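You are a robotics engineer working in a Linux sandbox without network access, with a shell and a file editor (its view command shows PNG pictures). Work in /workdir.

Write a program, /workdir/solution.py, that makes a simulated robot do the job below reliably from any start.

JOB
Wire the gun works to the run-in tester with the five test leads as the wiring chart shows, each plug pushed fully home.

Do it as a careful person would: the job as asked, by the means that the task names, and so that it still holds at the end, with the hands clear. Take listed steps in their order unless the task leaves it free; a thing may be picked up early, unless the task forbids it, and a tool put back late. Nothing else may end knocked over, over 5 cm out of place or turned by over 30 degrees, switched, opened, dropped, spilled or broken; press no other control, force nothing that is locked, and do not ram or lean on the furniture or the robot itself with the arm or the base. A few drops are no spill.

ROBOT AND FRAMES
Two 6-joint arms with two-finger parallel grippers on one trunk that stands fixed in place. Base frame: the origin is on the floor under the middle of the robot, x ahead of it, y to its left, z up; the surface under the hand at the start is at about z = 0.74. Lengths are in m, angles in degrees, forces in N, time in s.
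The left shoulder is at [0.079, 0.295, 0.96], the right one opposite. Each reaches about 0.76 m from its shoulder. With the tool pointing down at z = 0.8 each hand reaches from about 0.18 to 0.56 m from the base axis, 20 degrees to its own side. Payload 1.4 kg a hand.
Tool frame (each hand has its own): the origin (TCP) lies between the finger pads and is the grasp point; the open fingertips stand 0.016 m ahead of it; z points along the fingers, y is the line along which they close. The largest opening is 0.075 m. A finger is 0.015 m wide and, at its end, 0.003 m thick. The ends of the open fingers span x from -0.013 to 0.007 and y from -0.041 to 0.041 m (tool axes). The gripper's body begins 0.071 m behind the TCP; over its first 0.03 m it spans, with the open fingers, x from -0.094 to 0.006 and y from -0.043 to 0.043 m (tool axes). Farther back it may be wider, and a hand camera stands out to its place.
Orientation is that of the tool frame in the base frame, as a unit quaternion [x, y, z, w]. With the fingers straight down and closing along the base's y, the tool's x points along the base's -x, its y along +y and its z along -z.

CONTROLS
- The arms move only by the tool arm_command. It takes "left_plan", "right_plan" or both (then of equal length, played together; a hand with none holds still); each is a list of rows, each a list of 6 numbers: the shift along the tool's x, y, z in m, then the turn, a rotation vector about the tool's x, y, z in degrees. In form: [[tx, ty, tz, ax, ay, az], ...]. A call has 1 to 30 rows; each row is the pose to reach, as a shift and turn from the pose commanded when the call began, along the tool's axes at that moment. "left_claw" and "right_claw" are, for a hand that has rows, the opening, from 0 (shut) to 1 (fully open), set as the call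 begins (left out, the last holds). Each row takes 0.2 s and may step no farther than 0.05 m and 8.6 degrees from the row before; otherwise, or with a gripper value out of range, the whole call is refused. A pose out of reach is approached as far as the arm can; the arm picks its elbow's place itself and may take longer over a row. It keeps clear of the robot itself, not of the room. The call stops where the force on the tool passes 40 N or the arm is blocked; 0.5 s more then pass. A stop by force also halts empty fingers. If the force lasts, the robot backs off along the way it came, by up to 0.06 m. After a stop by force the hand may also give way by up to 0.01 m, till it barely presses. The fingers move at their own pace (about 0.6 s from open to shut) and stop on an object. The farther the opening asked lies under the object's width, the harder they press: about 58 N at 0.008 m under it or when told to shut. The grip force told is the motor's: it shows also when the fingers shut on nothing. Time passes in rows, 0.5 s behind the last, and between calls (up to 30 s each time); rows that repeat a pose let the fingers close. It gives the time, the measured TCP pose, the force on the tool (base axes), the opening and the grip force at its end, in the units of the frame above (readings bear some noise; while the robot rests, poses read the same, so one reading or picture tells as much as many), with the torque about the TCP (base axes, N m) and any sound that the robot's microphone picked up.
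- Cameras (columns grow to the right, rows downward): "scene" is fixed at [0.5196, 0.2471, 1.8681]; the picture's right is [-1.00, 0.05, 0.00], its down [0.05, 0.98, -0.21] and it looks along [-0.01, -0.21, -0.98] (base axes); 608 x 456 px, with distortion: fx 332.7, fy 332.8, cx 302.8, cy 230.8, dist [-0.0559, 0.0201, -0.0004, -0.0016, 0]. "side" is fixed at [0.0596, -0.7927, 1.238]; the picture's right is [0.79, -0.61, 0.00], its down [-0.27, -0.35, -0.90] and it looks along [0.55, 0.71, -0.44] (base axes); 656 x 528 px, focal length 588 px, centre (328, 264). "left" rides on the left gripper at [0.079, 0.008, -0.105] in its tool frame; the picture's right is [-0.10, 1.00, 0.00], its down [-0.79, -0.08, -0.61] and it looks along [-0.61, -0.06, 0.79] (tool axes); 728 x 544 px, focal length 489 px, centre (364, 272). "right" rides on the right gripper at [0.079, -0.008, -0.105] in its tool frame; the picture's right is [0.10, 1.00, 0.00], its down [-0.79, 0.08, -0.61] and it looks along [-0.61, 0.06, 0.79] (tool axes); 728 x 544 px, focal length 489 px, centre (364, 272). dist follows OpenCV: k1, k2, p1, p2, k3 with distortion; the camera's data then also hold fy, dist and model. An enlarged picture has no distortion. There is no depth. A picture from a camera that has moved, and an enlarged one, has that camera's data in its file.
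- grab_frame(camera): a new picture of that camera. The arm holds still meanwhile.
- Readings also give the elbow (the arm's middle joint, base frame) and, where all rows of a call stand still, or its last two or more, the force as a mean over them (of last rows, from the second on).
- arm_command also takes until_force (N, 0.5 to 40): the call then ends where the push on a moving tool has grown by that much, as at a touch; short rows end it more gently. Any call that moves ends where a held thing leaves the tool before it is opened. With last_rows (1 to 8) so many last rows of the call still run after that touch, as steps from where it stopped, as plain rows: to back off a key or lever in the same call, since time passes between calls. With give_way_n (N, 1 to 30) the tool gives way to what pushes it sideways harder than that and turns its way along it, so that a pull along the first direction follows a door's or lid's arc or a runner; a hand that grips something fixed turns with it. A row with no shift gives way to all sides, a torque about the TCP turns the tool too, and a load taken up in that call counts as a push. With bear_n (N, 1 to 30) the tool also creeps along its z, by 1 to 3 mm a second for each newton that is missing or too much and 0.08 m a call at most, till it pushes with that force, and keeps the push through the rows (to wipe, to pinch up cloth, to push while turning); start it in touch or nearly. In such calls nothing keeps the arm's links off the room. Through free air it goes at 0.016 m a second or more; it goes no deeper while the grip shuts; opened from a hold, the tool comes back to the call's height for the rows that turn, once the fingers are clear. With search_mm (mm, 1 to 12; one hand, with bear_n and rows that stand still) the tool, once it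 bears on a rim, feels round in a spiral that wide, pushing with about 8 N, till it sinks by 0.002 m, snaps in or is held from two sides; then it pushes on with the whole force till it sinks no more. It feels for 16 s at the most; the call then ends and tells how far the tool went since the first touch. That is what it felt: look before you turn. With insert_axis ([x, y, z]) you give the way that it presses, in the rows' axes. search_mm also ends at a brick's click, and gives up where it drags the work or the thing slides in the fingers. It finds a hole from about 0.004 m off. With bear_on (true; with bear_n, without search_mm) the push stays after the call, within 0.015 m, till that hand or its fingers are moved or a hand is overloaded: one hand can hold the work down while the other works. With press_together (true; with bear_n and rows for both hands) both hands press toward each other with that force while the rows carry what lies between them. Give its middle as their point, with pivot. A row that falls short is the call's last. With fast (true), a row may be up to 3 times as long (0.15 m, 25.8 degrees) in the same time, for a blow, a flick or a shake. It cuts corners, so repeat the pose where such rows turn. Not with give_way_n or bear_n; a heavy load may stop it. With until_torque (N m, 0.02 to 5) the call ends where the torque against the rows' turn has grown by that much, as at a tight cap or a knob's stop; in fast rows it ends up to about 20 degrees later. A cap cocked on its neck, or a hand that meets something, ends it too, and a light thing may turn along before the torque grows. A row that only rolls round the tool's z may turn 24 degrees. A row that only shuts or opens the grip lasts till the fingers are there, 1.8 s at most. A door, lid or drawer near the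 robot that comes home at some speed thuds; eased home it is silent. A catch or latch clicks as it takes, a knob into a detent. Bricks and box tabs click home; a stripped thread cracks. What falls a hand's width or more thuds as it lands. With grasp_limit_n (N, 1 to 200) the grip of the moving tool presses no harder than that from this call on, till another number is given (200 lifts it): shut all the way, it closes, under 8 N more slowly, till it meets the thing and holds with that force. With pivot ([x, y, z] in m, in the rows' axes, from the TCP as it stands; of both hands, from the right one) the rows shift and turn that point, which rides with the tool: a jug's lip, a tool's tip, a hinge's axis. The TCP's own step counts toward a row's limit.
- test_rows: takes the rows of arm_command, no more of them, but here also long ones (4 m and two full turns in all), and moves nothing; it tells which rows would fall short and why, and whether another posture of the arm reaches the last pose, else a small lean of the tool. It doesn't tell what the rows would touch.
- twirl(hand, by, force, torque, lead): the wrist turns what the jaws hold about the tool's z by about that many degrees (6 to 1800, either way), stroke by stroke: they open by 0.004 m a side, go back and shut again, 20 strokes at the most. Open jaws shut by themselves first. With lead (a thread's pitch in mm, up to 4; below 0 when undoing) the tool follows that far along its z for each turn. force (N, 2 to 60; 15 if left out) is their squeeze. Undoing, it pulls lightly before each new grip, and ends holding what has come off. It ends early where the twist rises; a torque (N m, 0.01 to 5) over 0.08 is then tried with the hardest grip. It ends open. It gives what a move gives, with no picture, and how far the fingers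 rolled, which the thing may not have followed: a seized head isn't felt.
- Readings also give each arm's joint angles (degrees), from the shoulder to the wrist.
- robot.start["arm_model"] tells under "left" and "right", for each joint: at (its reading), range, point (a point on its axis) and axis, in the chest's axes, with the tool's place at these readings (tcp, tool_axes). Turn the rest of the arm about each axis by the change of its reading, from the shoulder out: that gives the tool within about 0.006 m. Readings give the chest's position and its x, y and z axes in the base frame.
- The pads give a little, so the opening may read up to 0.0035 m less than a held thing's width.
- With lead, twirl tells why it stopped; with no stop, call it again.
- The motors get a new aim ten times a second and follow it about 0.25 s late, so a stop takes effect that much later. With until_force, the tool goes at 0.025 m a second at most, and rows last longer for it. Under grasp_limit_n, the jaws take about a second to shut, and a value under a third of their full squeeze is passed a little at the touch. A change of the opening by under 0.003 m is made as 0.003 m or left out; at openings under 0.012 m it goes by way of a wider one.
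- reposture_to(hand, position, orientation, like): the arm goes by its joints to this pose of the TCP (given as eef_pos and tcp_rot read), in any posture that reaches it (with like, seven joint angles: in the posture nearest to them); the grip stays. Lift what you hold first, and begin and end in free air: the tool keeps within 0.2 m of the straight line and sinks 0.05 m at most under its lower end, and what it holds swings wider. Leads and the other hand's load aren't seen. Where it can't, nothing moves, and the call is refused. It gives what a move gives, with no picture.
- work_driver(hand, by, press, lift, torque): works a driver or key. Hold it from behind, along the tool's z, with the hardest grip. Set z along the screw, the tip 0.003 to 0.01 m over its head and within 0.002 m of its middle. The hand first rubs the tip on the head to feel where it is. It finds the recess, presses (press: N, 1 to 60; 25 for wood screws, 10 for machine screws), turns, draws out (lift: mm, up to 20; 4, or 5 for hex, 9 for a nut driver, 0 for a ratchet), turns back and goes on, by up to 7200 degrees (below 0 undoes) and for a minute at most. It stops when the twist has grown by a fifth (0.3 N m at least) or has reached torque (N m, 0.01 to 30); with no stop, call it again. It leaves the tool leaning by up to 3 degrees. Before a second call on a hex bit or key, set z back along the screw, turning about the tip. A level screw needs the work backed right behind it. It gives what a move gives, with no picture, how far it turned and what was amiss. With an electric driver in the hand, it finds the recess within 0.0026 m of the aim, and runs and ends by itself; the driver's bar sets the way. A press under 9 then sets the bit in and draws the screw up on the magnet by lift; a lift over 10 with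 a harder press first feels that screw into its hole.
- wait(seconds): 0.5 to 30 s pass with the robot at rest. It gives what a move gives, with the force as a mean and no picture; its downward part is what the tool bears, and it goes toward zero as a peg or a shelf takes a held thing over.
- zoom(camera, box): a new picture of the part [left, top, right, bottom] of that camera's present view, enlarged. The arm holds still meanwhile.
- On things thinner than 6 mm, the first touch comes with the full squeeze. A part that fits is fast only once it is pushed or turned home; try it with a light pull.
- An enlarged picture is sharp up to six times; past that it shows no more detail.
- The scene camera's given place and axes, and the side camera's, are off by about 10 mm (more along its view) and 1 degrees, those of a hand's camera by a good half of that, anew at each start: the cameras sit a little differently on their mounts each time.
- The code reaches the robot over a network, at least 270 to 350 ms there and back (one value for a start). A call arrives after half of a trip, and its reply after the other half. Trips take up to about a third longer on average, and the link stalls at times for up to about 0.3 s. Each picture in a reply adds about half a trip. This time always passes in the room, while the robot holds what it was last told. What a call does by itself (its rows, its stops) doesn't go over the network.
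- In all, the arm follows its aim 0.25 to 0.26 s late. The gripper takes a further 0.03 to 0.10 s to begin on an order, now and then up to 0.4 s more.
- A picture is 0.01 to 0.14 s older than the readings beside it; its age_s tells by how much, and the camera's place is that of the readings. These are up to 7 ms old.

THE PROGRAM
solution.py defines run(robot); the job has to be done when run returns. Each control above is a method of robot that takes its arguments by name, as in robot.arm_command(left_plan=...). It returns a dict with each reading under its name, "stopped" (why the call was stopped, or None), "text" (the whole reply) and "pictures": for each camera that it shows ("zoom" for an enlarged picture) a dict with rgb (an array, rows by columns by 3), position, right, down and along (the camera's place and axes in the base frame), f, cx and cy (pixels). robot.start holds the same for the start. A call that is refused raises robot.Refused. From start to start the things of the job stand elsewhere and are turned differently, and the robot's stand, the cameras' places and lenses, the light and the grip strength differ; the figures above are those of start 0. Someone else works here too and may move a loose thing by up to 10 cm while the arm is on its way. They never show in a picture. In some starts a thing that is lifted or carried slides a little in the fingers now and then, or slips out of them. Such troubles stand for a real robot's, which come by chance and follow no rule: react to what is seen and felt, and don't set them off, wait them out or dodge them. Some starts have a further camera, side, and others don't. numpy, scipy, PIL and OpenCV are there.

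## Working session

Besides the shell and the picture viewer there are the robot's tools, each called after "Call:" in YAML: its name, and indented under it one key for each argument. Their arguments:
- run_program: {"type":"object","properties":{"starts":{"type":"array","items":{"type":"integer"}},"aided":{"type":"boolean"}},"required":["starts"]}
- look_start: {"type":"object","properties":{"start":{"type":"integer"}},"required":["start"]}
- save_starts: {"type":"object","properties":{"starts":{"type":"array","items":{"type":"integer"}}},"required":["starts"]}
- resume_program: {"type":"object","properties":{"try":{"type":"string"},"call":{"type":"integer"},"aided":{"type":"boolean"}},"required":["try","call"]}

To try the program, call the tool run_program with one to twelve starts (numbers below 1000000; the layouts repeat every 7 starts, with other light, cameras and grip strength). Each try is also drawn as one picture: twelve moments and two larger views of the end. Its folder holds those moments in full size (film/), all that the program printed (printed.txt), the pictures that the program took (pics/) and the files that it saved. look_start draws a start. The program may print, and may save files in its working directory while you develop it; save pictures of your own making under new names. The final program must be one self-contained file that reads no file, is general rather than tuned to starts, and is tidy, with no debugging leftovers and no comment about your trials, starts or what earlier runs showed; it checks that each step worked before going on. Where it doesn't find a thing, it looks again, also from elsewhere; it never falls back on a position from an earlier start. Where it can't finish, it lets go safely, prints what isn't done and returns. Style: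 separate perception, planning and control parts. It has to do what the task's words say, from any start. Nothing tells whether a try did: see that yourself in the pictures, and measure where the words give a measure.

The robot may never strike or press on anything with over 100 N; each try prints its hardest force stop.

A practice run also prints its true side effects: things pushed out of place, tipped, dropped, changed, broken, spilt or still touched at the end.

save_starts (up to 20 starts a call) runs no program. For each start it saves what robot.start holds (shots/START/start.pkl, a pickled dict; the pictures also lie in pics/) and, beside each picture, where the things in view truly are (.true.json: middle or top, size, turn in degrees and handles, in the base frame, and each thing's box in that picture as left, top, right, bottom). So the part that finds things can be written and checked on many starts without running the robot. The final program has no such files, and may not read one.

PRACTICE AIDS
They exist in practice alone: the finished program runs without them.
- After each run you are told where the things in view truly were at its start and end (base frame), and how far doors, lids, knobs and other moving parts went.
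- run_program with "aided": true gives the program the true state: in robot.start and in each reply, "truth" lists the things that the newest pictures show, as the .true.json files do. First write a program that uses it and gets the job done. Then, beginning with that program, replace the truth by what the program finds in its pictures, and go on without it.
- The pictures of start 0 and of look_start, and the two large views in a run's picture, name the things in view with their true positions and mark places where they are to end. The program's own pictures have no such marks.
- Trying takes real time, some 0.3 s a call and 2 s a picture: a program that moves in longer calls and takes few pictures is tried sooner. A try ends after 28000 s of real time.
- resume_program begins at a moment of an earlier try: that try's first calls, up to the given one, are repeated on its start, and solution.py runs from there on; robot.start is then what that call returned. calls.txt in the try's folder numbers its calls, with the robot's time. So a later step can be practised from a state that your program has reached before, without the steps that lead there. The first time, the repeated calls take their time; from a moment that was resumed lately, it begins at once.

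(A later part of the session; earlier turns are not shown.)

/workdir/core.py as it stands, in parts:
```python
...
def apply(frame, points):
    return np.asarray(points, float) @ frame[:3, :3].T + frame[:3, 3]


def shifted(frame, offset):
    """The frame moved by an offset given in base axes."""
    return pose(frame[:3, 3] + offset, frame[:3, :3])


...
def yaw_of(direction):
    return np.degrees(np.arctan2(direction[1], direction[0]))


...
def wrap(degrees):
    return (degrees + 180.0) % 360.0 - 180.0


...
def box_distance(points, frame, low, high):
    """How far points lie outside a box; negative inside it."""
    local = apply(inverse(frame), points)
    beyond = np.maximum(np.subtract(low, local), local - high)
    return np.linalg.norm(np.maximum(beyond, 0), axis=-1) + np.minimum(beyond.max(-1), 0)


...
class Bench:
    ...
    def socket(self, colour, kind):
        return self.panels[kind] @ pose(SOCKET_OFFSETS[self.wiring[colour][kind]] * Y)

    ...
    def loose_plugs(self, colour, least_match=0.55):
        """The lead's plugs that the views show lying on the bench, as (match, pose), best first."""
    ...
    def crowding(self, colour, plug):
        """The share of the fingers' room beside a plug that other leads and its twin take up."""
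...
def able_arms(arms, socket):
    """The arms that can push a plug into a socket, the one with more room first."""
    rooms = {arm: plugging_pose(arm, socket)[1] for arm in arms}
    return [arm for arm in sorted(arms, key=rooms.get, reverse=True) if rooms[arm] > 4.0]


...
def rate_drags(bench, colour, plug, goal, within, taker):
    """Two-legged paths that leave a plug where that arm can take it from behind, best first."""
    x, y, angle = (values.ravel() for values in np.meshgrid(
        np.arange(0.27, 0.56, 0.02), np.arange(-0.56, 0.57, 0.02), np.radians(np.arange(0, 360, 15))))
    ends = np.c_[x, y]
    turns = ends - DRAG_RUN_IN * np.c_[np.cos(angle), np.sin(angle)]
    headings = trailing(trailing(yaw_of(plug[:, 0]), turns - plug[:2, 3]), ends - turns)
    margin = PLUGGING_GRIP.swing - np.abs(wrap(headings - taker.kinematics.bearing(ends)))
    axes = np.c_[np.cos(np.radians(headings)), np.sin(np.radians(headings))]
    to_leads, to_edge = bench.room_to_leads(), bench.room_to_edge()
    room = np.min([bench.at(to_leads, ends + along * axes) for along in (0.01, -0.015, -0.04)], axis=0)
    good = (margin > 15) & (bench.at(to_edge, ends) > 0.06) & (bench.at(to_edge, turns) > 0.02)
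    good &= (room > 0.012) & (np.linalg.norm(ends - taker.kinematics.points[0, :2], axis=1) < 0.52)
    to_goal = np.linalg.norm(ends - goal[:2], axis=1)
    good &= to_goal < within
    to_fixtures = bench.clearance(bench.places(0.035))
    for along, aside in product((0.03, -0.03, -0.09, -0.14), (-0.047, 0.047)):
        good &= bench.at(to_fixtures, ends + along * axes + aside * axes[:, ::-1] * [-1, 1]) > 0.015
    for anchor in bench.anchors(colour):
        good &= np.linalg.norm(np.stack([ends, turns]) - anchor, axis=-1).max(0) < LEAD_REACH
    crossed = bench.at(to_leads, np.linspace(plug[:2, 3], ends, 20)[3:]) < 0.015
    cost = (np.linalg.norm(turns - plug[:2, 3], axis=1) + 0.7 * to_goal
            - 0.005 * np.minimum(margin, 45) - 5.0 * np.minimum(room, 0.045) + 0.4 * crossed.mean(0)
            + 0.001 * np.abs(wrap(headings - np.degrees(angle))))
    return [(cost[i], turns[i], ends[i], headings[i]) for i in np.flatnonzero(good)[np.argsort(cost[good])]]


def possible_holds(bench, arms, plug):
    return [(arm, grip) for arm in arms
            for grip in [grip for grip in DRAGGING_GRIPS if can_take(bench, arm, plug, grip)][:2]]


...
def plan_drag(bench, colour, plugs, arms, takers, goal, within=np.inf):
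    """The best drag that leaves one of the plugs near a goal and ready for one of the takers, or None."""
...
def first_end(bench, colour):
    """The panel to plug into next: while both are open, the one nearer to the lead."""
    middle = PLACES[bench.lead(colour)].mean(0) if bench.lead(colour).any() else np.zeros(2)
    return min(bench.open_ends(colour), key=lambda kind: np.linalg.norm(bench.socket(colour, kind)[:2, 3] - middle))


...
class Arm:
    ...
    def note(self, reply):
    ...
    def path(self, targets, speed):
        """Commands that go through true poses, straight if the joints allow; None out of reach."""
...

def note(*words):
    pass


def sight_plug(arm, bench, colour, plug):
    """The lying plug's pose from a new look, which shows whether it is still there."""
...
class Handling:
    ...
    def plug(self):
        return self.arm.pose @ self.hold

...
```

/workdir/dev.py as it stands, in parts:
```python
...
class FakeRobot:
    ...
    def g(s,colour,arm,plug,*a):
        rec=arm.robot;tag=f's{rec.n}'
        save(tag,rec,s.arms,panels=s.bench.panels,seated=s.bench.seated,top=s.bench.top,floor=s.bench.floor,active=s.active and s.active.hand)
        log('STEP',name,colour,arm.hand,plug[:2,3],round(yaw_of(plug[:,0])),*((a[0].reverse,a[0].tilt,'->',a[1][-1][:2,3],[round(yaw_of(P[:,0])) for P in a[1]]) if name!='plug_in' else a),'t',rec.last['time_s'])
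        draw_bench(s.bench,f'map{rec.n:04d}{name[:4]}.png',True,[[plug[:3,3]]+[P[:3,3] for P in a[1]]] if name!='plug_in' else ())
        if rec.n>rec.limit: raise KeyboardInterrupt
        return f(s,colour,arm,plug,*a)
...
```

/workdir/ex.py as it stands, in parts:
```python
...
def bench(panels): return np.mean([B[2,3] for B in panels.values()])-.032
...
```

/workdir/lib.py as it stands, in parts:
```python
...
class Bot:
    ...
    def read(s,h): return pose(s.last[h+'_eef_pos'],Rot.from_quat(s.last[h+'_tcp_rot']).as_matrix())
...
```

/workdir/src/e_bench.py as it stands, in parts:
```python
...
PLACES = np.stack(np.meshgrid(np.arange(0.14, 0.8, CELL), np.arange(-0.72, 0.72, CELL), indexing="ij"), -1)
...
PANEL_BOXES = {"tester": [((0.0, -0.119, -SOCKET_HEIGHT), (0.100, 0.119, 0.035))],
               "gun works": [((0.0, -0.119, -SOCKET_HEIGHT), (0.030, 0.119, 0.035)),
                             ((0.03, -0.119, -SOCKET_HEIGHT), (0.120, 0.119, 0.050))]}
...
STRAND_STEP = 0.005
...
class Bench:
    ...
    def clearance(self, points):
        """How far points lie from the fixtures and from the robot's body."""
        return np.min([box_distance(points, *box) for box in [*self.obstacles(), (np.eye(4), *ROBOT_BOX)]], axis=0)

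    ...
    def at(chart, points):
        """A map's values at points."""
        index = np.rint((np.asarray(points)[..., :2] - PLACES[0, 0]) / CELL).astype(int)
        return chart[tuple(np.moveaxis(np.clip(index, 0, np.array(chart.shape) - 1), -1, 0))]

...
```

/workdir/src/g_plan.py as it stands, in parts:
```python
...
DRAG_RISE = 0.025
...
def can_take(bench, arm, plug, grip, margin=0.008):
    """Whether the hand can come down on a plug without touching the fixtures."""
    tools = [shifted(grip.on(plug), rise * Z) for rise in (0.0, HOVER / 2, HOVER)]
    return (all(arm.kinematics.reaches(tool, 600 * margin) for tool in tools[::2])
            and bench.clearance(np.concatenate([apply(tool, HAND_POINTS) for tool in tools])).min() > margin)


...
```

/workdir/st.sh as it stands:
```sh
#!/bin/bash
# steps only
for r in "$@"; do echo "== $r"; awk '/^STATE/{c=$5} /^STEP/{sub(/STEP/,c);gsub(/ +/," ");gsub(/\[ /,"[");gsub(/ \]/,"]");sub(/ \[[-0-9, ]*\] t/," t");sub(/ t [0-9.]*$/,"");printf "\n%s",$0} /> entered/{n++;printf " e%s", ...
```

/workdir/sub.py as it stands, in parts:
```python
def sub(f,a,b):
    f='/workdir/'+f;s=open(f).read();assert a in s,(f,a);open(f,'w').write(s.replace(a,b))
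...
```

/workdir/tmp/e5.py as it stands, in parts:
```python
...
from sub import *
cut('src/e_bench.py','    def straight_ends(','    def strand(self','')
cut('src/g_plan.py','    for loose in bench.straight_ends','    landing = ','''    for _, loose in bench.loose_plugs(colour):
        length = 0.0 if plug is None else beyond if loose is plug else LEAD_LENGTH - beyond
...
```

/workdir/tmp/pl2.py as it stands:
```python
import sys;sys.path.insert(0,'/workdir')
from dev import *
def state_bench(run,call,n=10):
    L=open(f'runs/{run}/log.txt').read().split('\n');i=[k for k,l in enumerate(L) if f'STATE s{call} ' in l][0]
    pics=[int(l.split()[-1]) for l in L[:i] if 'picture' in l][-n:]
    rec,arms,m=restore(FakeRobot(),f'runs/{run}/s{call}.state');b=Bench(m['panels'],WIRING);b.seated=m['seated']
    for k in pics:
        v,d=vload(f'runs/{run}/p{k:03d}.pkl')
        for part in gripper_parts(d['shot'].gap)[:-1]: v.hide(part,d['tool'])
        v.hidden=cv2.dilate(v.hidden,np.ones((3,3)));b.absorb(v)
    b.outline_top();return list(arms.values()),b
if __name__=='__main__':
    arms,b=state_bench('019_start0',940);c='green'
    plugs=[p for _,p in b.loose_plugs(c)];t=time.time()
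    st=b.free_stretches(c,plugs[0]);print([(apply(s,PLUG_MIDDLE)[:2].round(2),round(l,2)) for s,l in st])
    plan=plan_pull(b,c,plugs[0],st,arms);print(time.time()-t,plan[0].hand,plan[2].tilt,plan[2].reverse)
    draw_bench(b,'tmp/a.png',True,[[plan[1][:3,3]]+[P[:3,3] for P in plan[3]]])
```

```bash
cd /workdir; cat > tmp/t15.py <<'EOF'
import sys,glob;sys.path.insert(0,'/workdir/tmp')
from pl2 import *
cases=[('038_start117',271,'brown'),('038_start118',405,'green'),('038_start120',472,'red'),('038_start124',224,'brown'),('039_start126',674,'yellow'),('039_start132',562,'green'),('039_start133',312,'green'),('038_start116',362,'green')]
for run,call,c in cases[int(sys.argv[1])::2]:
    arms,b=state_bench(run,call);plugs=[q for _,q in b.loose_plugs(c)];kind=first_end(b,c);so=b.socket(c,kind);tk=able_arms(arms,so)
    for p in plugs:
        holds=possible_holds(b,arms,p);plan=plan_drag(b,c,[p],arms,tk,so[:3,3]);cost=None
        if plan:
            for t in tk:
                for cst,corner,end,h in rate_drags(b,c,p,so[:3,3],np.inf,t)[:300]:
                    if np.linalg.norm(end-plan[3][-1][:2,3])<1e-6 and cost is None: cost=round(cst,2)
        print(run[-3:],c,p[:2,3].round(2),round(yaw_of(p[:,0])),'crowd',round(b.crowding(c,p),2),[(a.hand[0],g.reverse,g.tilt) for a,g in holds],plan and (plan[3][-1][:2,3].round(2),plan[2].reverse,cost),flush=True)
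EOF
export OMP_NUM_THREADS=1; (timeout 570 python tmp/t15.py 0 > tmp/o0.txt & timeout 570 python tmp/t15.py 1 > tmp/o1.txt; wait); cat tmp/o0.txt tmp/o1.txt
```

```text
117 brown [ 0.4 -0.3] 164 crowd 0.0 [('r', True, 3), ('r', True, 12)] (array([ 0.39, -0.12]), True, np.float64(-0.17))
117 brown [ 0.39 -0.35] 170 crowd 0.0 [('r', True, 3), ('r', True, 12)] (array([ 0.39, -0.12]), True, np.float64(-0.18))
120 red [ 0.41 -0.42] 144 crowd 0.0 [('r', True, 3), ('r', True, 12)] (array([ 0.55, -0.34]), True, np.float64(-0.16))
120 red [ 0.38 -0.46] 144 crowd 0.0 [('r', True, 3), ('r', True, 12)] (array([ 0.41, -0.22]), True, np.float64(-0.17))
126 yellow [0.46 0.43] -175 crowd 0.0 [('l', True, 3), ('l', True, 12)] (array([0.31, 0.06]), True, np.float64(0.18))
126 yellow [0.45 0.47] -179 crowd 0.0 [('l', True, 3), ('l', True, 12)] (array([0.31, 0.22]), True, np.float64(0.14))
133 green [0.44 0.29] 175 crowd 0.0 [('l', True, 33)] (array([0.41, 0.56]), True, np.float64(0.06))
133 green [0.45 0.32] -178 crowd 0.0 [('l', True, 3), ('l', True, 12)] (array([0.35, 0.06]), True, np.float64(0.05))
118 green [0.39 0.36] -148 crowd 0.0 [('l', True, 3), ('l', True, 12)] (array([0.35, 0.14]), True, np.float64(-0.14))
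118 green [0.42 0.32] -147 crowd 0.0 [('l', True, 3), ('l', True, 12)] (array([0.35, 0.14]), True, np.float64(-0.12))
124 brown [ 0.41 -0.3 ] 164 crowd 0.0 [('r', True, 3), ('r', True, 12)] (array([ 0.39, -0.12]), True, np.float64(-0.17))
124 brown [ 0.39 -0.34] 170 crowd 0.0 [('r', True, 3), ('r', True, 12)] (array([ 0.39, -0.12]), True, np.float64(-0.18))
132 green [0.39 0.36] -148 crowd 0.0 [('l', True, 3), ('l', True, 12)] (array([0.33, 0.16]), True, np.float64(-0.1))
132 green [0.42 0.32] -148 crowd 0.0 [('l', True, 3), ('l', True, 12)] (array([0.33, 0.14]), True, np.float64(-0.06))
116 green [0.41 0.44] 157 crowd 0.0 [('l', True, 3), ('l', True, 12)] (array([0.39, 0.56]), True, np.float64(0.06))
116 green [0.39 0.39] 158 crowd 0.0 [('l', True, 3), ('l', True, 12)] (array([0.39, 0.54]), True, np.float64(0.0))
```

```bash
cd /workdir; python - <<'EOF'
from sub import *
f='src/g_plan.py'
sub(f,'''            + 0.001 * np.abs(wrap(headings - np.degrees(angle))))
''','''            + 0.001 * np.abs(wrap(headings - np.degrees(angle))))
    for _, twin in bench.loose_plugs(colour):       # a lead drawn across its other plug sweeps that along
        apart = twin[:2, 3] - plug[:2, 3]
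        cost += 0.12 * (np.linalg.norm(apart) < 0.1) * ((ends - plug[:2, 3]) @ apart > 0)
''')
EOF
./build.sh; cat > final.sh <<'EOF'
#!/bin/bash
# builds the self-contained program into $1
cd /workdir; ./build.sh
python - "$1" <<'PY'
import re,sys
s=open('core.py').read()
s=s.replace('def note(*words):\n    pass\n\n\n','')
s=re.sub(r'(?m)^ +note\(.*\n','',s)
s=re.sub(r'\n{4,}','\n\n\n',s)
s=re.sub(r'\n+(# ={20,}\n# [A-Z][^\n]*\n)',lambda m:'\n\n\n'+m[1] if not m[1].split('\n')[1].startswith('# =') else m[0],s)
open(sys.argv[1],'w').write(s)
PY
EOF
chmod +x final.sh; ./final.sh tmp/final.py; python -m pyflakes tmp/final.py 2>&1 | head; awk 'length>120{print FILENAME":"FNR": "length}' tmp/final.py; grep -n "note(" tmp/final.py; export OMP_NUM_THREADS=1; (timeout 570 python tmp/t15.py 0 > tmp/o0.txt & timeout 570 python tmp/t15.py 1 > tmp/o1.txt; wait); cat tmp/o0.txt tmp/o1.txt | cut -c1-40,70-; cat solution.py
```

```text
python3.13: No module named pyflakes
tmp/final.py:950: 122
tmp/final.py:972: 123
tmp/final.py:1240: 123
tmp/final.py:1341: 129
1407:        self.note(start)
1415:    def note(self, reply):
1449:            self.note(reply)
117 brown [ 0.4 -0.3] 164 crowd 0.0 [('r (array([ 0.39, -0.12]), True, np.float64(-0.17))
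117 brown [ 0.39 -0.35] 170 crowd 0.0 [()] (array([ 0.39, -0.12]), True, np.float64(-0.06))
120 red [ 0.41 -0.42] 144 crowd 0.0 [('r (array([ 0.55, -0.34]), True, np.float64(-0.16))
120 red [ 0.38 -0.46] 144 crowd 0.0 [('r (array([ 0.41, -0.22]), True, np.float64(-0.05))
126 yellow [0.46 0.43] -175 crowd 0.0 [()] (array([0.31, 0.06]), True, np.float64(0.18))
126 yellow [0.45 0.47] -179 crowd 0.0 [()] (array([0.31, 0.22]), True, np.float64(0.26))
133 green [0.44 0.29] 175 crowd 0.0 [('l.02]), True, np.float64(0.13))
133 green [0.45 0.32] -178 crowd 0.0 [('] (array([0.43, 0.56]), True, np.float64(0.06))
118 green [0.39 0.36] -148 crowd 0.0 [('] (array([0.35, 0.14]), True, np.float64(-0.02))
118 green [0.42 0.32] -147 crowd 0.0 [('] (array([0.35, 0.14]), True, np.float64(-0.12))
124 brown [ 0.41 -0.3 ] 164 crowd 0.0 [()] (array([ 0.39, -0.12]), True, np.float64(-0.17))
124 brown [ 0.39 -0.34] 170 crowd 0.0 [()] (array([ 0.39, -0.12]), True, np.float64(-0.06))
132 green [0.39 0.36] -148 crowd 0.0 [('] (array([0.33, 0.16]), True, np.float64(0.02))
132 green [0.42 0.32] -148 crowd 0.0 [('] (array([0.33, 0.14]), True, np.float64(-0.06))
116 green [0.41 0.44] 157 crowd 0.0 [('l (array([0.39, 0.56]), True, np.float64(0.06))
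116 green [0.39 0.39] 158 crowd 0.0 [('l (array([0.41, 0.  ]), True, np.float64(-0.01))
import sys;sys.path.insert(0,"/workdir")
from dev import *
def run(robot): full(robot)
```

```bash
cd /workdir; for n in 950 972 1240 1341; do sed -n "$((n-1)),$((n+1))p" tmp/final.py; echo --; done
```

```text
        return len(points) * STRAND_STEP < 0.15 and any(
            box_distance(beyond, panel, *box) < 0.022 for kind, panel in self.panels.items() for box in PANEL_BOXES[kind])

--
                length = 0.035 + number * STRAND_STEP
                beyond[np.linalg.norm(PLACES - point, axis=-1) < 0.006] = length if other is plug else LEAD_LENGTH - length
        free &= beyond < 0.36
--
    points = np.concatenate([apply(held @ grip.tool, HAND_POINTS) for held in poses])
    return (bench.clearance(points).min() > 0.012 and can_take(bench, arm, shifted(poses[-1], -DRAG_RISE * Z), grip, 0.005)
            and all(arm.kinematics.reaches(held @ grip.tool, 3.0) for held in poses))
--
    to_leads = bench.room_to_leads()
    return sorted(places, key=lambda place: -side * place[1, 3] - 20 * min(bench.at(to_leads, apply(place, PLUG_MIDDLE)), 0.035))

--
```

```bash
cd /workdir; python - <<'EOF'
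from sub import *
f='src/e_bench.py'
sub(f,'''        return len(points) * STRAND_STEP < 0.15 and any(
            box_distance(beyond, panel, *box) < 0.022 for kind, panel in self.panels.items() for box in PANEL_BOXES[kind])
''','''        return len(points) * STRAND_STEP < 0.15 and any(box_distance(beyond, panel, *box) < 0.022
                                                        for kind, panel in self.panels.items()
                                                        for box in PANEL_BOXES[kind])
''')
sub(f,'''                beyond[np.linalg.norm(PLACES - point, axis=-1) < 0.006] = length if other is plug else LEAD_LENGTH - length
''','''                here = np.linalg.norm(PLACES - point, axis=-1) < 0.006
                beyond[here] = length if other is plug else LEAD_LENGTH - length
''')
f='src/g_plan.py'
sub(f,'''    return (bench.clearance(points).min() > 0.012 and can_take(bench, arm, shifted(poses[-1], -DRAG_RISE * Z), grip, 0.005)
''','''    return (bench.clearance(points).min() > 0.012
            and can_take(bench, arm, shifted(poses[-1], -DRAG_RISE * Z), grip, 0.005)
''')
sub(f,'''    return sorted(places, key=lambda place: -side * place[1, 3] - 20 * min(bench.at(to_leads, apply(place, PLUG_MIDDLE)), 0.035))
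''','''    return sorted(places, key=lambda place: -side * place[1, 3]
                  - 20 * min(bench.at(to_leads, apply(place, PLUG_MIDDLE)), 0.035))
''')
EOF
./final.sh tmp/final.py; awk 'length>120{print FILENAME":"FNR": "length}' tmp/final.py; python - <<'EOF'
import ast,collections
src=open('/workdir/tmp/final.py').read();t=ast.parse(src)
uses=collections.Counter()
for n in ast.walk(t):
    if isinstance(n,ast.Name) and isinstance(n.ctx,ast.Load): uses[n.id]+=1
    if isinstance(n,ast.Attribute) and isinstance(n.ctx,ast.Load): uses[n.attr]+=1
defs=[n.name for n in ast.walk(t) if isinstance(n,(ast.FunctionDef,ast.ClassDef))]
defs+=[x.id for n in t.body if isinstance(n,ast.Assign) for tt in n.targets for x in ast.walk(tt) if isinstance(x,ast.Name)]
defs+=[a.asname or a.name for n in t.body if isinstance(n,(ast.Import,ast.ImportFrom)) for a in n.names]
defs+=[n.attr for n in ast.walk(t) if isinstance(n,ast.Attribute) and isinstance(n.ctx,ast.Store)]
print('unused',[d for d in defs if not uses[d] and not d.startswith('__')])
for f in ast.walk(t):
    if isinstance(f,ast.FunctionDef):
        st={n.id for n in ast.walk(f) if isinstance(n,ast.Name) and isinstance(n.ctx,ast.Store)}|{a.arg for a in f.args.args}
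        ld={n.id for n in ast.walk(f) if isinstance(n,ast.Name) and isinstance(n.ctx,ast.Load)}
        u=st-ld-{'_','self'}
        if u: print(f.name,u)
EOF
cp -r src tmp/src_040; python -c "import dev"
```

```text
unused ['run']
```

Call:
run_program:
  starts: [137,138,139,140,141,142,143,144,145,146,147,148]

```text
start 137: the program ran to its end; ended at 1647 s after 916 calls; force stops 0; side effects: none; picture: runs/040_start137/film.png
truly, at the start (base frame, m): brown test lead middle [0.573, -0.324, 0.743]; brown plug middle [0.429, -0.336, 0.747], turned -23.0 degrees; brown plug middle [0.419, -0.29, 0.747], turned 113.0 degrees; blue test lead middle [0.535, 0.282, 0.744]; blue plug middle [0.379, 0.269, 0.747], turned -128.0 degrees; blue plug middle [0.401, 0.312, 0.747], turned -3.0 degrees; green test lead middle [0.557, 0.35, 0.743]; green plug middle [0.407, 0.385, 0.747], turned 26.0 degrees; green plug middle [0.425, 0.43, 0.747], turned 19.0 degrees; red test lead middle [0.587, -0.445, 0.743]; red plug middle [0.442, -0.499, 0.747], turned -9.0 degrees; red plug middle [0.433, -0.452, 0.747], turned -51.0 degrees; yellow test lead middle [0.622, 0.451, 0.743]; yellow plug middle [0.485, 0.521, 0.747], turned -36.0 degrees; yellow plug middle [0.513, 0.56, 0.747], turned -99.0 degrees
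truly, at the end (base frame, m): brown test lead middle [0.341, 0.058, 0.753]; brown plug middle [0.467, 0.213, 0.776], turned 90.0 degrees; brown plug middle [0.467, -0.111, 0.776], turned -57.0 degrees; blue test lead middle [0.349, 0.051, 0.753]; blue plug middle [0.467, -0.067, 0.776], turned -51.0 degrees; blue plug middle [0.467, 0.169, 0.776], turned -50.0 degrees; green test lead middle [0.432, 0.001, 0.765]; green plug middle [0.467, -0.199, 0.776], turned 90.0 degrees; green plug middle [0.467, 0.125, 0.776], turned 78.0 degrees; red test lead middle [0.34, -0.082, 0.753]; red plug middle [0.467, 0.081, 0.776], turned -55.0 degrees; red plug middle [0.467, -0.243, 0.776], turned 19.0 degrees; yellow test lead middle [0.377, -0.028, 0.761]; yellow plug middle [0.467, -0.155, 0.776], turned -96.0 degrees; yellow plug middle [0.467, 0.037, 0.776], turned -80.0 degrees

start 138: the program ran to its end; ended at 1650 s after 899 calls; force stops 0; side effects: none; picture: runs/040_start138/film.png
truly, at the start (base frame, m): brown test lead middle [0.557, -0.385, 0.743]; brown plug middle [0.406, -0.357, 0.747], turned 65.0 degrees; brown plug middle [0.421, -0.313, 0.747], turned 83.0 degrees; blue test lead middle [0.538, 0.199, 0.773]; blue plug middle [0.413, 0.241, 0.747], turned 74.0 degrees; blue plug middle [0.435, 0.284, 0.747], turned -42.0 degrees; green test lead middle [0.638, 0.323, 0.743]; green plug middle [0.484, 0.333, 0.747], turned 24.0 degrees; green plug middle [0.495, 0.38, 0.747], turned 28.0 degrees; red test lead middle [0.604, -0.435, 0.743]; red plug middle [0.459, -0.489, 0.747], turned 170.0 degrees; red plug middle [0.451, -0.443, 0.747], turned -6.0 degrees; yellow test lead middle [0.522, 0.546, 0.743]; yellow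 plug middle [0.377, 0.493, 0.747], turned 11.0 degrees; yellow plug middle [0.368, 0.54, 0.747], turned -51.0 degrees
truly, at the end (base frame, m): brown test lead middle [0.345, 0.032, 0.752]; brown plug middle [0.467, 0.213, 0.776], turned 90.0 degrees; brown plug middle [0.467, -0.111, 0.776], turned 5.0 degrees; blue test lead middle [0.431, 0.109, 0.761]; blue plug middle [0.467, -0.067, 0.776], turned -91.0 degrees; blue plug middle [0.467, 0.169, 0.776], turned -84.0 degrees; green test lead middle [0.34, -0.037, 0.754]; green plug middle [0.467, 0.125, 0.776], turned -109.0 degrees; green plug middle [0.467, -0.199, 0.776], turned -89.0 degrees; red test lead middle [0.372, -0.084, 0.753]; red plug middle [0.467, -0.243, 0.776], turned -86.0 degrees; red plug middle [0.467, 0.081, 0.776], turned -63.0 degrees; yellow test lead middle [0.322, -0.056, 0.753]; yellow plug middle [0.467, -0.155, 0.776], turned -90.0 degrees; yellow plug middle [0.467, 0.037, 0.776], turned -83.0 degrees
Trying again, as the red lead is no longer where it was.

start 139: the program ran to its end; ended at 1391 s after 806 calls; force stops 0; side effects: none; picture: runs/040_start139/film.png
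truly, at the start (base frame, m): brown test lead middle [0.644, -0.363, 0.743]; brown plug middle [0.49, -0.355, 0.747], turned 46.0 degrees; brown plug middle [0.5, -0.308, 0.747], turned 166.0 degrees; blue test lead middle [0.517, 0.29, 0.743]; blue plug middle [0.419, 0.177, 0.747], turned -52.0 degrees; blue plug middle [0.42, 0.225, 0.747], turned -1.0 degrees; green test lead middle [0.553, 0.428, 0.743]; green plug middle [0.435, 0.329, 0.747], turned 36.0 degrees; green plug middle [0.409, 0.37, 0.747], turned -156.0 degrees; red test lead middle [0.513, -0.281, 0.773]; red plug middle [0.381, -0.337, 0.747], turned 53.0 degrees; red plug middle [0.375, -0.29, 0.747], turned 70.0 degrees; yellow test lead middle [0.544, 0.536, 0.743]; yellow plug middle [0.398, 0.483, 0.747], turned -152.0 degrees; yellow plug middle [0.39, 0.531, 0.747], turned -32.0 degrees; wiring chart middle [0.678, 0.004, 0.907], turned -95.0 degrees
truly, at the end (base frame, m): brown test lead middle [0.369, 0.049, 0.758]; brown plug middle [0.467, -0.111, 0.776], turned -72.0 degrees; brown plug middle [0.467, 0.213, 0.776], turned 89.0 degrees; blue test lead middle [0.412, 0.025, 0.752]; blue plug middle [0.467, -0.067, 0.776], turned -86.0 degrees; blue plug middle [0.467, 0.169, 0.776], turned 89.0 degrees; green test lead middle [0.339, -0.038, 0.754]; green plug middle [0.467, 0.125, 0.776], turned -73.0 degrees; green plug middle [0.467, -0.199, 0.776], turned -90.0 degrees; red test lead middle [0.347, -0.097, 0.757]; red plug middle [0.467, 0.081, 0.776], turned -90.0 degrees; red plug middle [0.467, -0.243, 0.776], turned 20.0 degrees; yellow test lead middle [0.364, -0.059, 0.757]; yellow plug middle [0.467, 0.037, 0.776], turned -68.0 degrees; yellow plug middle [0.467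, -0.155, 0.776], turned -94.0 degrees

start 140: the program ran to its end; ended at 1628 s after 884 calls; force stops 0; side effects: none; picture: runs/040_start140/film.png
truly, at the start (base frame, m): brown test lead middle [0.541, -0.326, 0.743]; brown plug middle [0.388, -0.349, 0.747], turned 36.0 degrees; brown plug middle [0.388, -0.301, 0.747], turned 40.0 degrees; blue test lead middle [0.532, 0.314, 0.749]; blue plug middle [0.389, 0.269, 0.747], turned 49.0 degrees; blue plug middle [0.378, 0.316, 0.747], turned 11.0 degrees; green test lead middle [0.619, 0.291, 0.743]; green plug middle [0.465, 0.284, 0.747], turned 59.0 degrees; green plug middle [0.471, 0.332, 0.747], turned 52.0 degrees; red test lead middle [0.546, -0.43, 0.743]; red plug middle [0.392, -0.435, 0.747], turned -27.0 degrees; red plug middle [0.398, -0.388, 0.747], turned -69.0 degrees; yellow test lead middle [0.63, 0.448, 0.743]; yellow plug middle [0.48, 0.416, 0.747], turned 3.0 degrees; yellow plug middle [0.477, 0.464, 0.747], turned -59.0 degrees
truly, at the end (base frame, m): brown test lead middle [0.34, 0.046, 0.752]; brown plug middle [0.467, 0.213, 0.776], turned 90.0 degrees; brown plug middle [0.467, -0.111, 0.776], turned -58.0 degrees; blue test lead middle [0.369, 0.0, 0.774]; blue plug middle [0.467, 0.169, 0.776], turned -88.0 degrees; blue plug middle [0.467, -0.067, 0.776], turned -84.0 degrees; green test lead middle [0.427, 0.009, 0.777]; green plug middle [0.467, 0.125, 0.776], turned 84.0 degrees; green plug middle [0.467, -0.199, 0.776], turned 90.0 degrees; red test lead middle [0.381, -0.076, 0.76]; red plug middle [0.467, 0.081, 0.776], turned -85.0 degrees; red plug middle [0.467, -0.243, 0.776], turned -81.0 degrees; yellow test lead middle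 [0.346, -0.036, 0.763]; yellow plug middle [0.467, 0.037, 0.776], turned -75.0 degrees; yellow plug middle [0.467, -0.155, 0.776], turned -96.0 degrees
Trying again, as the red lead is no longer where it was.

start 141: the program ran to its end; ended at 1906 s after 1072 calls; force stops 0; side effects: none; picture: runs/040_start141/film.png
truly, at the start (base frame, m): brown test lead middle [0.588, -0.315, 0.743]; brown plug middle [0.441, -0.362, 0.747], turned 45.0 degrees; brown plug middle [0.433, -0.315, 0.747], turned 49.0 degrees; blue test lead middle [0.534, 0.293, 0.743]; blue plug middle [0.43, 0.186, 0.747], turned -42.0 degrees; blue plug middle [0.429, 0.234, 0.747], turned -5.0 degrees; green test lead middle [0.581, 0.413, 0.743]; green plug middle [0.438, 0.356, 0.747], turned 50.0 degrees; green plug middle [0.427, 0.403, 0.747], turned 54.0 degrees; red test lead middle [0.526, -0.542, 0.743]; red plug middle [0.389, -0.473, 0.747], turned 33.0 degrees; red plug middle [0.417, -0.434, 0.747], turned -72.0 degrees; yellow test lead middle [0.522, 0.527, 0.743]; yellow plug middle [0.381, 0.464, 0.747], turned 15.0 degrees; yellow plug middle [0.368, 0.51, 0.747], turned -47.0 degrees
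truly, at the end (base frame, m): brown test lead middle [0.341, 0.048, 0.758]; brown plug middle [0.467, 0.213, 0.776], turned 90.0 degrees; brown plug middle [0.467, -0.111, 0.776], turned -56.0 degrees; blue test lead middle [0.416, 0.037, 0.753]; blue plug middle [0.467, -0.067, 0.776], turned -131.0 degrees; blue plug middle [0.467, 0.169, 0.776], turned -85.0 degrees; green test lead middle [0.354, -0.043, 0.756]; green plug middle [0.467, -0.199, 0.776], turned -92.0 degrees; green plug middle [0.467, 0.125, 0.776], turned -41.0 degrees; red test lead middle [0.341, -0.084, 0.753]; red plug middle [0.467, 0.081, 0.776], turned -70.0 degrees; red plug middle [0.467, -0.243, 0.776], turned -4.0 degrees; yellow test lead middle [0.34, -0.035, 0.759]; yellow plug middle [0.467, 0.037, 0.776], turned -84.0 degrees; yellow plug middle [0.467, -0.155, 0.776], turned -92.0 degrees
Trying again, as the blue lead is no longer where it was.
Trying again, as the blue lead is no longer where it was.
Trying again, as the left hand is held back.
Trying again, as the green plug is not properly between the fingers.

start 142: the program ran to its end; ended at 1819 s after 996 calls; force stops 0; side effects: none; picture: runs/040_start142/film.png
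truly, at the start (base frame, m): brown test lead middle [0.493, -0.415, 0.744]; brown plug middle [0.361, -0.371, 0.747], turned -52.0 degrees; brown plug middle [0.384, -0.329, 0.747], turned -39.0 degrees; blue test lead middle [0.566, 0.3, 0.743]; blue plug middle [0.406, 0.311, 0.747], turned 83.0 degrees; blue plug middle [0.43, 0.356, 0.747], turned -10.0 degrees; green test lead middle [0.678, 0.343, 0.743]; green plug middle [0.529, 0.302, 0.747], turned 20.0 degrees; green plug middle [0.524, 0.36, 0.747], turned 68.0 degrees; red test lead middle [0.688, -0.357, 0.743]; red plug middle [0.572, -0.459, 0.747], turned 65.0 degrees; red plug middle [0.546, -0.419, 0.747], turned -137.0 degrees; yellow test lead middle [0.536, 0.412, 0.743]; yellow plug middle [0.381, 0.44, 0.747], turned -57.0 degrees; yellow plug middle [0.408, 0.48, 0.747], turned -9.0 degrees
truly, at the end (base frame, m): brown test lead middle [0.359, 0.043, 0.752]; brown plug middle [0.467, 0.213, 0.776], turned 90.0 degrees; brown plug middle [0.467, -0.111, 0.776], turned 58.0 degrees; blue test lead middle [0.356, 0.104, 0.753]; blue plug middle [0.467, 0.169, 0.776], turned -86.0 degrees; blue plug middle [0.467, -0.067, 0.776], turned 7.0 degrees; green test lead middle [0.376, -0.046, 0.764]; green plug middle [0.467, 0.125, 0.776], turned -11.0 degrees; green plug middle [0.467, -0.199, 0.776], turned -92.0 degrees; red test lead middle [0.374, -0.081, 0.752]; red plug middle [0.467, -0.243, 0.776], turned -74.0 degrees; red plug middle [0.467, 0.081, 0.776], turned 59.0 degrees; yellow test lead middle [0.367, -0.066, 0.755]; yellow plug middle [0.467, 0.037, 0.776], turned -66.0 degrees; yellow plug middle [0.467, -0.155, 0.776], turned -89.0 degrees
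Trying again, as the red lead is no longer where it was.
Trying again, as the green plug is not properly between the fingers.
Trying again, as the green plug has tipped in the fingers.

start 143: the program ran to its end; ended at 1392 s after 718 calls; force stops 0; side effects: none; picture: runs/040_start143/film.png
truly, at the start (base frame, m): brown test lead middle [0.571, -0.322, 0.743]; brown plug middle [0.42, -0.353, 0.747], turned 39.0 degrees; brown plug middle [0.418, -0.305, 0.747], turned 43.0 degrees; blue test lead middle [0.571, 0.308, 0.743]; blue plug middle [0.418, 0.323, 0.747], turned 7.0 degrees; blue plug middle [0.43, 0.37, 0.747], turned 64.0 degrees; green test lead middle [0.68, 0.399, 0.744]; green plug middle [0.527, 0.371, 0.747], turned 114.0 degrees; green plug middle [0.528, 0.419, 0.747], turned 18.0 degrees; red test lead middle [0.656, -0.408, 0.743]; red plug middle [0.532, -0.5, 0.747], turned 7.0 degrees; red plug middle [0.51, -0.457, 0.747], turned -35.0 degrees; yellow test lead middle [0.616, 0.459, 0.743]; yellow plug middle [0.465, 0.484, 0.747], turned -25.0 degrees; yellow plug middle [0.478, 0.53, 0.747], turned -109.0 degrees
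truly, at the end (base frame, m): brown test lead middle [0.34, 0.049, 0.752]; brown plug middle [0.467, 0.213, 0.776], turned 89.0 degrees; brown plug middle [0.467, -0.111, 0.776], turned -8.0 degrees; blue test lead middle [0.326, 0.048, 0.752]; blue plug middle [0.467, 0.169, 0.776], turned -78.0 degrees; blue plug middle [0.467, -0.067, 0.776], turned -62.0 degrees; green test lead middle [0.339, -0.038, 0.754]; green plug middle [0.467, 0.125, 0.776], turned -71.0 degrees; green plug middle [0.467, -0.199, 0.776], turned -62.0 degrees; red test lead middle [0.378, -0.082, 0.765]; red plug middle [0.467, 0.081, 0.776], turned -92.0 degrees; red plug middle [0.467, -0.243, 0.776], turned -37.0 degrees; yellow test lead middle [0.355, -0.064, 0.762]; yellow plug middle [0.467, 0.037, 0.776], turned -65.0 degrees; yellow plug middle [0.467, -0.155, 0.776], turned -94.0 degrees

start 144: the program ran to its end; ended at 1479 s after 828 calls; force stops 0; side effects: none; picture: runs/040_start144/film.png
truly, at the start (base frame, m): brown test lead middle [0.573, -0.324, 0.743]; brown plug middle [0.429, -0.336, 0.747], turned -23.0 degrees; brown plug middle [0.419, -0.29, 0.747], turned 113.0 degrees; blue test lead middle [0.535, 0.282, 0.744]; blue plug middle [0.379, 0.269, 0.747], turned -128.0 degrees; blue plug middle [0.401, 0.312, 0.747], turned -3.0 degrees; green test lead middle [0.557, 0.35, 0.743]; green plug middle [0.407, 0.385, 0.747], turned 26.0 degrees; green plug middle [0.425, 0.43, 0.747], turned 19.0 degrees; red test lead middle [0.587, -0.445, 0.743]; red plug middle [0.442, -0.499, 0.747], turned -9.0 degrees; red plug middle [0.433, -0.452, 0.747], turned -51.0 degrees; yellow test lead middle [0.622, 0.451, 0.743]; yellow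 plug middle [0.485, 0.521, 0.747], turned -36.0 degrees; yellow plug middle [0.513, 0.56, 0.747], turned -99.0 degrees
truly, at the end (base frame, m): brown test lead middle [0.342, 0.056, 0.751]; brown plug middle [0.467, 0.213, 0.776], turned 90.0 degrees; brown plug middle [0.467, -0.111, 0.776], turned -39.0 degrees; blue test lead middle [0.35, 0.052, 0.753]; blue plug middle [0.467, -0.067, 0.776], turned -72.0 degrees; blue plug middle [0.467, 0.169, 0.776], turned -68.0 degrees; green test lead middle [0.378, -0.042, 0.763]; green plug middle [0.467, 0.125, 0.776], turned -3.0 degrees; green plug middle [0.467, -0.199, 0.776], turned -91.0 degrees; red test lead middle [0.371, -0.084, 0.767]; red plug middle [0.467, 0.081, 0.776], turned -88.0 degrees; red plug middle [0.467, -0.243, 0.776], turned -71.0 degrees; yellow test lead middle [0.376, -0.024, 0.763]; yellow plug middle [0.467, -0.155, 0.776], turned -93.0 degrees; yellow plug middle [0.467, 0.037, 0.776], turned -51.0 degrees

start 145: the program ran to its end; ended at 1472 s after 805 calls; force stops 0; side effects: none; picture: runs/040_start145/film.png
truly, at the start (base frame, m): brown test lead middle [0.557, -0.385, 0.743]; brown plug middle [0.406, -0.357, 0.747], turned 65.0 degrees; brown plug middle [0.421, -0.313, 0.747], turned 83.0 degrees; blue test lead middle [0.538, 0.199, 0.773]; blue plug middle [0.413, 0.241, 0.747], turned 74.0 degrees; blue plug middle [0.435, 0.284, 0.747], turned -42.0 degrees; green test lead middle [0.638, 0.323, 0.743]; green plug middle [0.484, 0.333, 0.747], turned 24.0 degrees; green plug middle [0.495, 0.38, 0.747], turned 28.0 degrees; red test lead middle [0.604, -0.435, 0.743]; red plug middle [0.459, -0.489, 0.747], turned 170.0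 degrees; red plug middle [0.451, -0.443, 0.747], turned -6.0 degrees; yellow test lead middle [0.522, 0.546, 0.743]; yellow plug middle [0.377, 0.493, 0.747], turned 11.0 degrees; yellow plug middle [0.368, 0.54, 0.747], turned -51.0 degrees
truly, at the end (base frame, m): brown test lead middle [0.384, 0.046, 0.755]; brown plug middle [0.467, -0.111, 0.776], turned -33.0 degrees; brown plug middle [0.467, 0.213, 0.776], turned 90.0 degrees; blue test lead middle [0.39, 0.016, 0.756]; blue plug middle [0.467, 0.169, 0.776], turned 76.0 degrees; blue plug middle [0.467, -0.067, 0.776], turned 75.0 degrees; green test lead middle [0.339, -0.039, 0.754]; green plug middle [0.467, 0.125, 0.776], turned -93.0 degrees; green plug middle [0.467, -0.199, 0.776], turned -90.0 degrees; red test lead middle [0.382, -0.075, 0.765]; red plug middle [0.467, 0.081, 0.776], turned -75.0 degrees; red plug middle [0.467, -0.243, 0.776], turned -69.0 degrees; yellow test lead middle [0.351, -0.057, 0.761]; yellow plug middle [0.467, 0.037, 0.776], turned -79.0 degrees; yellow plug middle [0.467, -0.155, 0.776], turned -96.0 degrees
Trying again, as the brown plug is not properly between the fingers.
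Trying again, as the brown plug is not properly between the fingers.

start 146: the program ran to its end; ended at 1461 s after 822 calls; force stops 0; side effects: none; picture: runs/040_start146/film.png
truly, at the start (base frame, m): brown test lead middle [0.644, -0.363, 0.743]; brown plug middle [0.49, -0.355, 0.747], turned 46.0 degrees; brown plug middle [0.5, -0.308, 0.747], turned 166.0 degrees; blue test lead middle [0.517, 0.29, 0.743]; blue plug middle [0.419, 0.177, 0.747], turned -52.0 degrees; blue plug middle [0.42, 0.225, 0.747], turned -1.0 degrees; green test lead middle [0.553, 0.428, 0.743]; green plug middle [0.435, 0.329, 0.747], turned 36.0 degrees; green plug middle [0.409, 0.37, 0.747], turned -156.0 degrees; red test lead middle [0.513, -0.281, 0.773]; red plug middle [0.381, -0.337, 0.747], turned 53.0 degrees; red plug middle [0.375, -0.29, 0.747], turned 70.0 degrees; yellow test lead middle [0.544, 0.536, 0.743]; yellow plug middle [0.398, 0.483, 0.747], turned -152.0 degrees; yellow plug middle [0.39, 0.531, 0.747], turned -32.0 degrees; wiring chart middle [0.678, 0.004, 0.907], turned -95.0 degrees
truly, at the end (base frame, m): brown test lead middle [0.375, 0.05, 0.755]; brown plug middle [0.467, -0.111, 0.776], turned -73.0 degrees; brown plug middle [0.467, 0.213, 0.776], turned 89.0 degrees; blue test lead middle [0.434, 0.093, 0.751]; blue plug middle [0.467, -0.067, 0.776], turned -120.0 degrees; blue plug middle [0.467, 0.169, 0.776], turned -94.0 degrees; green test lead middle [0.339, -0.038, 0.756]; green plug middle [0.467, 0.125, 0.776], turned -76.0 degrees; green plug middle [0.467, -0.199, 0.776], turned -91.0 degrees; red test lead middle [0.364, -0.099, 0.755]; red plug middle [0.467, 0.081, 0.776], turned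 -58.0 degrees; red plug middle [0.467, -0.243, 0.776], turned 12.0 degrees; yellow test lead middle [0.359, -0.062, 0.761]; yellow plug middle [0.467, 0.037, 0.776], turned -79.0 degrees; yellow plug middle [0.467, -0.155, 0.776], turned -92.0 degrees

start 147: the program ran to its end; ended at 1329 s after 760 calls; force stops 0; side effects: none; picture: runs/040_start147/film.png
truly, at the start (base frame, m): brown test lead middle [0.541, -0.326, 0.743]; brown plug middle [0.388, -0.349, 0.747], turned 36.0 degrees; brown plug middle [0.388, -0.301, 0.747], turned 40.0 degrees; blue test lead middle [0.532, 0.314, 0.749]; blue plug middle [0.389, 0.269, 0.747], turned 49.0 degrees; blue plug middle [0.378, 0.316, 0.747], turned 11.0 degrees; green test lead middle [0.62, 0.291, 0.743]; green plug middle [0.465, 0.284, 0.747], turned 59.0 degrees; green plug middle [0.471, 0.332, 0.747], turned 52.0 degrees; red test lead middle [0.546, -0.43, 0.743]; red plug middle [0.392, -0.436, 0.747], turned -27.0 degrees; red plug middle [0.397, -0.388, 0.747], turned -69.0 degrees; yellow test lead middle [0.63, 0.448, 0.743]; yellow plug middle [0.48, 0.416, 0.747], turned 3.0 degrees; yellow plug middle [0.477, 0.464, 0.747], turned -59.0 degrees; wiring chart middle [0.692, 0.004, 0.907], turned -89.0 degrees
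truly, at the end (base frame, m): brown test lead middle [0.339, 0.047, 0.753]; brown plug middle [0.467, 0.213, 0.776], turned 90.0 degrees; brown plug middle [0.467, -0.111, 0.776], turned -40.0 degrees; blue test lead middle [0.326, 0.057, 0.756]; blue plug middle [0.467, 0.169, 0.776], turned -74.0 degrees; blue plug middle [0.467, -0.067, 0.776], turned -57.0 degrees; green test lead middle [0.376, -0.035, 0.762]; green plug middle [0.467, 0.125, 0.776], turned -82.0 degrees; green plug middle [0.467, -0.199, 0.776], turned -90.0 degrees; red test lead middle [0.34, -0.085, 0.755]; red plug middle [0.467, 0.081, 0.776], turned -52.0 degrees; red plug middle [0.467, -0.243, 0.776], turned 69.0 degrees; yellow test lead middle [0.347, -0.047, 0.766]; yellow plug middle [0.467, 0.037, 0.776], turned -95.0 degrees; yellow plug middle [0.467, -0.155, 0.776], turned -95.0 degrees

start 148: the program ran to its end; ended at 2294 s after 1345 calls; force stops 0; side effects: none; picture: runs/040_start148/film.png
truly, at the start (base frame, m): brown test lead middle [0.588, -0.315, 0.743]; brown plug middle [0.441, -0.362, 0.747], turned 45.0 degrees; brown plug middle [0.433, -0.315, 0.747], turned 49.0 degrees; blue test lead middle [0.534, 0.293, 0.743]; blue plug middle [0.43, 0.186, 0.747], turned -42.0 degrees; blue plug middle [0.429, 0.234, 0.747], turned -5.0 degrees; green test lead middle [0.581, 0.413, 0.743]; green plug middle [0.438, 0.356, 0.747], turned 50.0 degrees; green plug middle [0.427, 0.403, 0.747], turned 54.0 degrees; red test lead middle [0.526, -0.542, 0.743]; red plug middle [0.389, -0.472, 0.747], turned 33.0 degrees; red plug middle [0.417, -0.434, 0.747], turned -72.0 degrees; yellow test lead middle [0.522, 0.527, 0.743]; yellow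 plug middle [0.381, 0.464, 0.747], turned 15.0 degrees; yellow plug middle [0.368, 0.51, 0.747], turned -47.0 degrees
truly, at the end (base frame, m): brown test lead middle [0.342, 0.047, 0.751]; brown plug middle [0.467, 0.213, 0.776], turned 89.0 degrees; brown plug middle [0.467, -0.111, 0.776], turned 11.0 degrees; blue test lead middle [0.464, 0.088, 0.801]; blue plug middle [0.467, -0.067, 0.776], turned 46.0 degrees; blue plug middle [0.467, 0.169, 0.776], turned 90.0 degrees; green test lead middle [0.339, -0.036, 0.756]; green plug middle [0.467, 0.125, 0.776], turned -73.0 degrees; green plug middle [0.467, -0.199, 0.776], turned -93.0 degrees; red test lead middle [0.339, -0.082, 0.754]; red plug middle [0.467, 0.081, 0.776], turned -41.0 degrees; red plug middle [0.467, -0.243, 0.776], turned -49.0 degrees; yellow test lead middle [0.362, -0.055, 0.757]; yellow plug middle [0.467, 0.037, 0.776], turned -81.0 degrees; yellow plug middle [0.467, -0.155, 0.776], turned -93.0 degrees
Left for later, as no plug of the blue lead can be taken.
Trying again, as the red lead is no longer where it was.
Trying again, as the left hand is held back.
Trying again, as the left hand is held back.
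Trying again, as the green plug is not properly between the fingers.
Trying again, as the left hand is held back.
Trying again, as the green lead is no longer where it was.
Trying again, as the left hand is held back.
Trying again, as the green lead is no longer where it was.
Trying again, as the green lead is no longer where it was.
```

```bash
cd /workdir; df -h . | tail -1; diff -rq src tmp/src_040; ./st.sh 040_start148 040_start141 | cut -c1-230; grep -c Traceback runs/040_*/log.txt | tr '\n' ' '; grep -h "^END\|^WIRING" runs/040_*/log.txt | sort | uniq -c
```

```text
/dev/vda        252G   45G   37G  56% /
== 040_start148

84 drag blue L [.41 .23] -178 r22 -> [.29 .48]
121 IN blue L [.28 .48] 117 tester P8 e11.7 P15! g1.5 <LATER no plug of the blue lead can be taken.> P0 P0!
209 drag brown R [.42 -.31] -170 r22 -> [.41 -.06]
224 IN brown R [.41 -.06] 89 gun P8 e11.5 P15! g1.
272 drag brown R [.26 -.43] -146 r3 -> [.33 -.08]
287 IN brown R [.33 -.07] 102 tester P8! P15! g0.6
340 drag red R [.40 -.42] 145 r3 -> [.41 -0.2]
366 drag red R [.40 -.20] 121 f3 -> [.31 -.08]
381 IN red R [.30 -.08] 98 gun P8 e11.9 P15! g0.7
449 pull red R [.36 -.47] 61 r3 -> [.28 -.42] < red lead gone.>
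492 pull red R [.37 -.45] 57 r3 -> [.36 -.36]
516 drag red R [.29 -.40] -162 r3 -> [.33 -.12]
531 IN red R [.33 -.12] 87 tester P8 e10.9 P15! g0.8
586 drag yellow L [.36 .46] -163 r3 -> [.41 .28]
601 IN yellow L [.41 .28] -83 tester P8 e12.4 P15! g1.
637 IN yellow L [.30 .51] 128 gun P8 e11.2 P15! g1.1
684 drag green L [.39 .33] -79 r3 -> [.39 .56] < L hand is held back.>
715 drag green L [.37 .33] -118 r3 -> [.27 .56] < L hand is held back.>
746 drag green L [.37 .33] -163 r3 -> [.27 .56] < green plug is not properly between the fingers.>
768 drag green L [.39 .36] 84 r3 -> [.41 0.5] < L hand is held back.>
798 pull green L [.42 .37] -157 r3 -> [0.4 .52] < green lead gone.>
813 drag green L [.39 .36] 71 r3 -> [.39 .52] < L hand is held back.>
843 pull green L [.44 .38] -153 r3 -> [0.4 .54]
878 pull green L [.39 .35] -153 r3 -> [0.5 .42] < green lead gone.>
904 pull green L [.41 .36] -153 r3 -> [0.5 .44]
928 drag green L [.45 .41] -161 r3 -> [.53 .32]
943 IN green L [.52 .31] -85 tester P8 e11.6 P15! g1.5
1007 pull green L [.35 .50] 134 r3 -> [.34 0.4] < green lead gone.>
1049 pull green L [.36 .49] 133 r3 -> [.32 0.4]
1072 drag green L [.27 .42] 156 r3 -> [.29 .18]
1089 IN green L [.29 .17] -94 gun P8 e11.6 P15! g0.7 g0.1 g0.3 g-0.4 g-0. g-0.8 g0.1 g0.2 g0.1
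1174 pull blue L [.58 .47] 152 r33 -> [0.5 .42]
1209 IN blue L [.46 .47] 111 tester P8 e11.2 P15! g1.6
1258 drag blue L [.56 .43] 80 r3 -> [.51 .56]
1281 IN blue L [.51 .53] 104 gun P8 e12.5 P15! g1. g0.2 g0.1 g0.3 g-0.4 g-0.2 g-0.8 g0.2 g0.2 g0.2 g0.1
END []
== 040_start141

80 drag blue L [.41 .23] -178 r22 -> [.29 .52]
117 IN blue L [.29 .51] 113 tester P8 e11.2 P15! g1.3
177 pull blue L [.39 .30] 111 f3 -> [.42 .22]
212 pull blue L [.45 .30] 133 r33 -> [.42 .22] < blue lead gone.>
238 pull blue L [.47 .28] 85 f-8 -> [.38 .34] < blue lead gone.>
264 pull blue L [.43 .29] -139 r12 -> [0.4 0.2]
288 drag blue L [.42 .01] -151 f3 -> [.33 -0.1]
315 drag blue L [.34 -.03] -132 r3 -> [.29 -.16]
339 IN blue L [.29 -.15] -136 gun P8 e11.1 P15! g1.2
386 drag brown R [.42 -.31] -169 r22 -> [.41 -.14]
411 drag brown L [.40 -.14] 105 r33 -> [.29 -.04]
427 IN brown R [.29 -.04] 99 gun P8 e11.7 P15! g0.5
464 drag brown R [.26 -.44] -138 r3 -> [.31 -.08]
479 IN brown R [.31 -.08] 106 tester P8 e12.1 P15! g0.6
526 drag red R [.40 -.42] 145 r3 -> [.41 -0.2]
554 drag red R [.39 -.20] 122 f3 -> [.31 -.08]
570 IN red R [.30 -.08] 102 gun P8 e11.7 P15! g1.1
638 pull red R [.36 -.47] 58 r3 -> [0.3 -0.4]
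662 drag red R [.24 -.44] -163 r3 -> [.35 -.14]
677 IN red R [.34 -.14] 85 tester P8 e11.1 P15! g1.1
732 drag yellow L [.36 .46] -163 r3 -> [.43 .28]
759 drag yellow L [.41 .27] -114 f3 -> [.55 .32]
774 IN yellow L [.53 .31] -71 tester P8! P15! g0.8
816 IN yellow L [.42 .52] 93 gun P8 e12.8 P15! g0.8
863 drag green L [.39 .44] 139 r3 -> [.51 .56] < L hand is held back.>
884 drag green L [.38 .44] 138 r3 -> [.49 .56] < green plug is not properly between the fingers.>
905 drag green L [.39 .47] 171 r3 -> [.51 .56]
930 drag green L [.50 .56] 110 r3 -> [.31 0.2]
957 drag green L [.29 .20] -125 r3 -> [.33 .06]
972 IN green L [.32 .06] -105 tester P8 e10.2 P15! g1.3
1008 IN green L [.32 .44] 92 gun P8 e11.6 P15! g0.5 g0. g0. g0. g-0.5 g-0.1 g-0.8 g-0.1 g0.2 g0.3 g0.1
END []
runs/040_start137/log.txt:0 runs/040_start138/log.txt:0 runs/040_start139/log.txt:0 runs/040_start140/log.txt:0 runs/040_start141/log.txt:0 runs/040_start142/log.txt:0 runs/040_start143/log.txt:0 runs/040_start144/log.txt:0 runs/040_start145/log.txt:0 runs/040_start146/log.txt:0 runs/040_start147/log.txt:0 runs/040_start148/log.txt:0      12 END []
     12 WIRING OK
```

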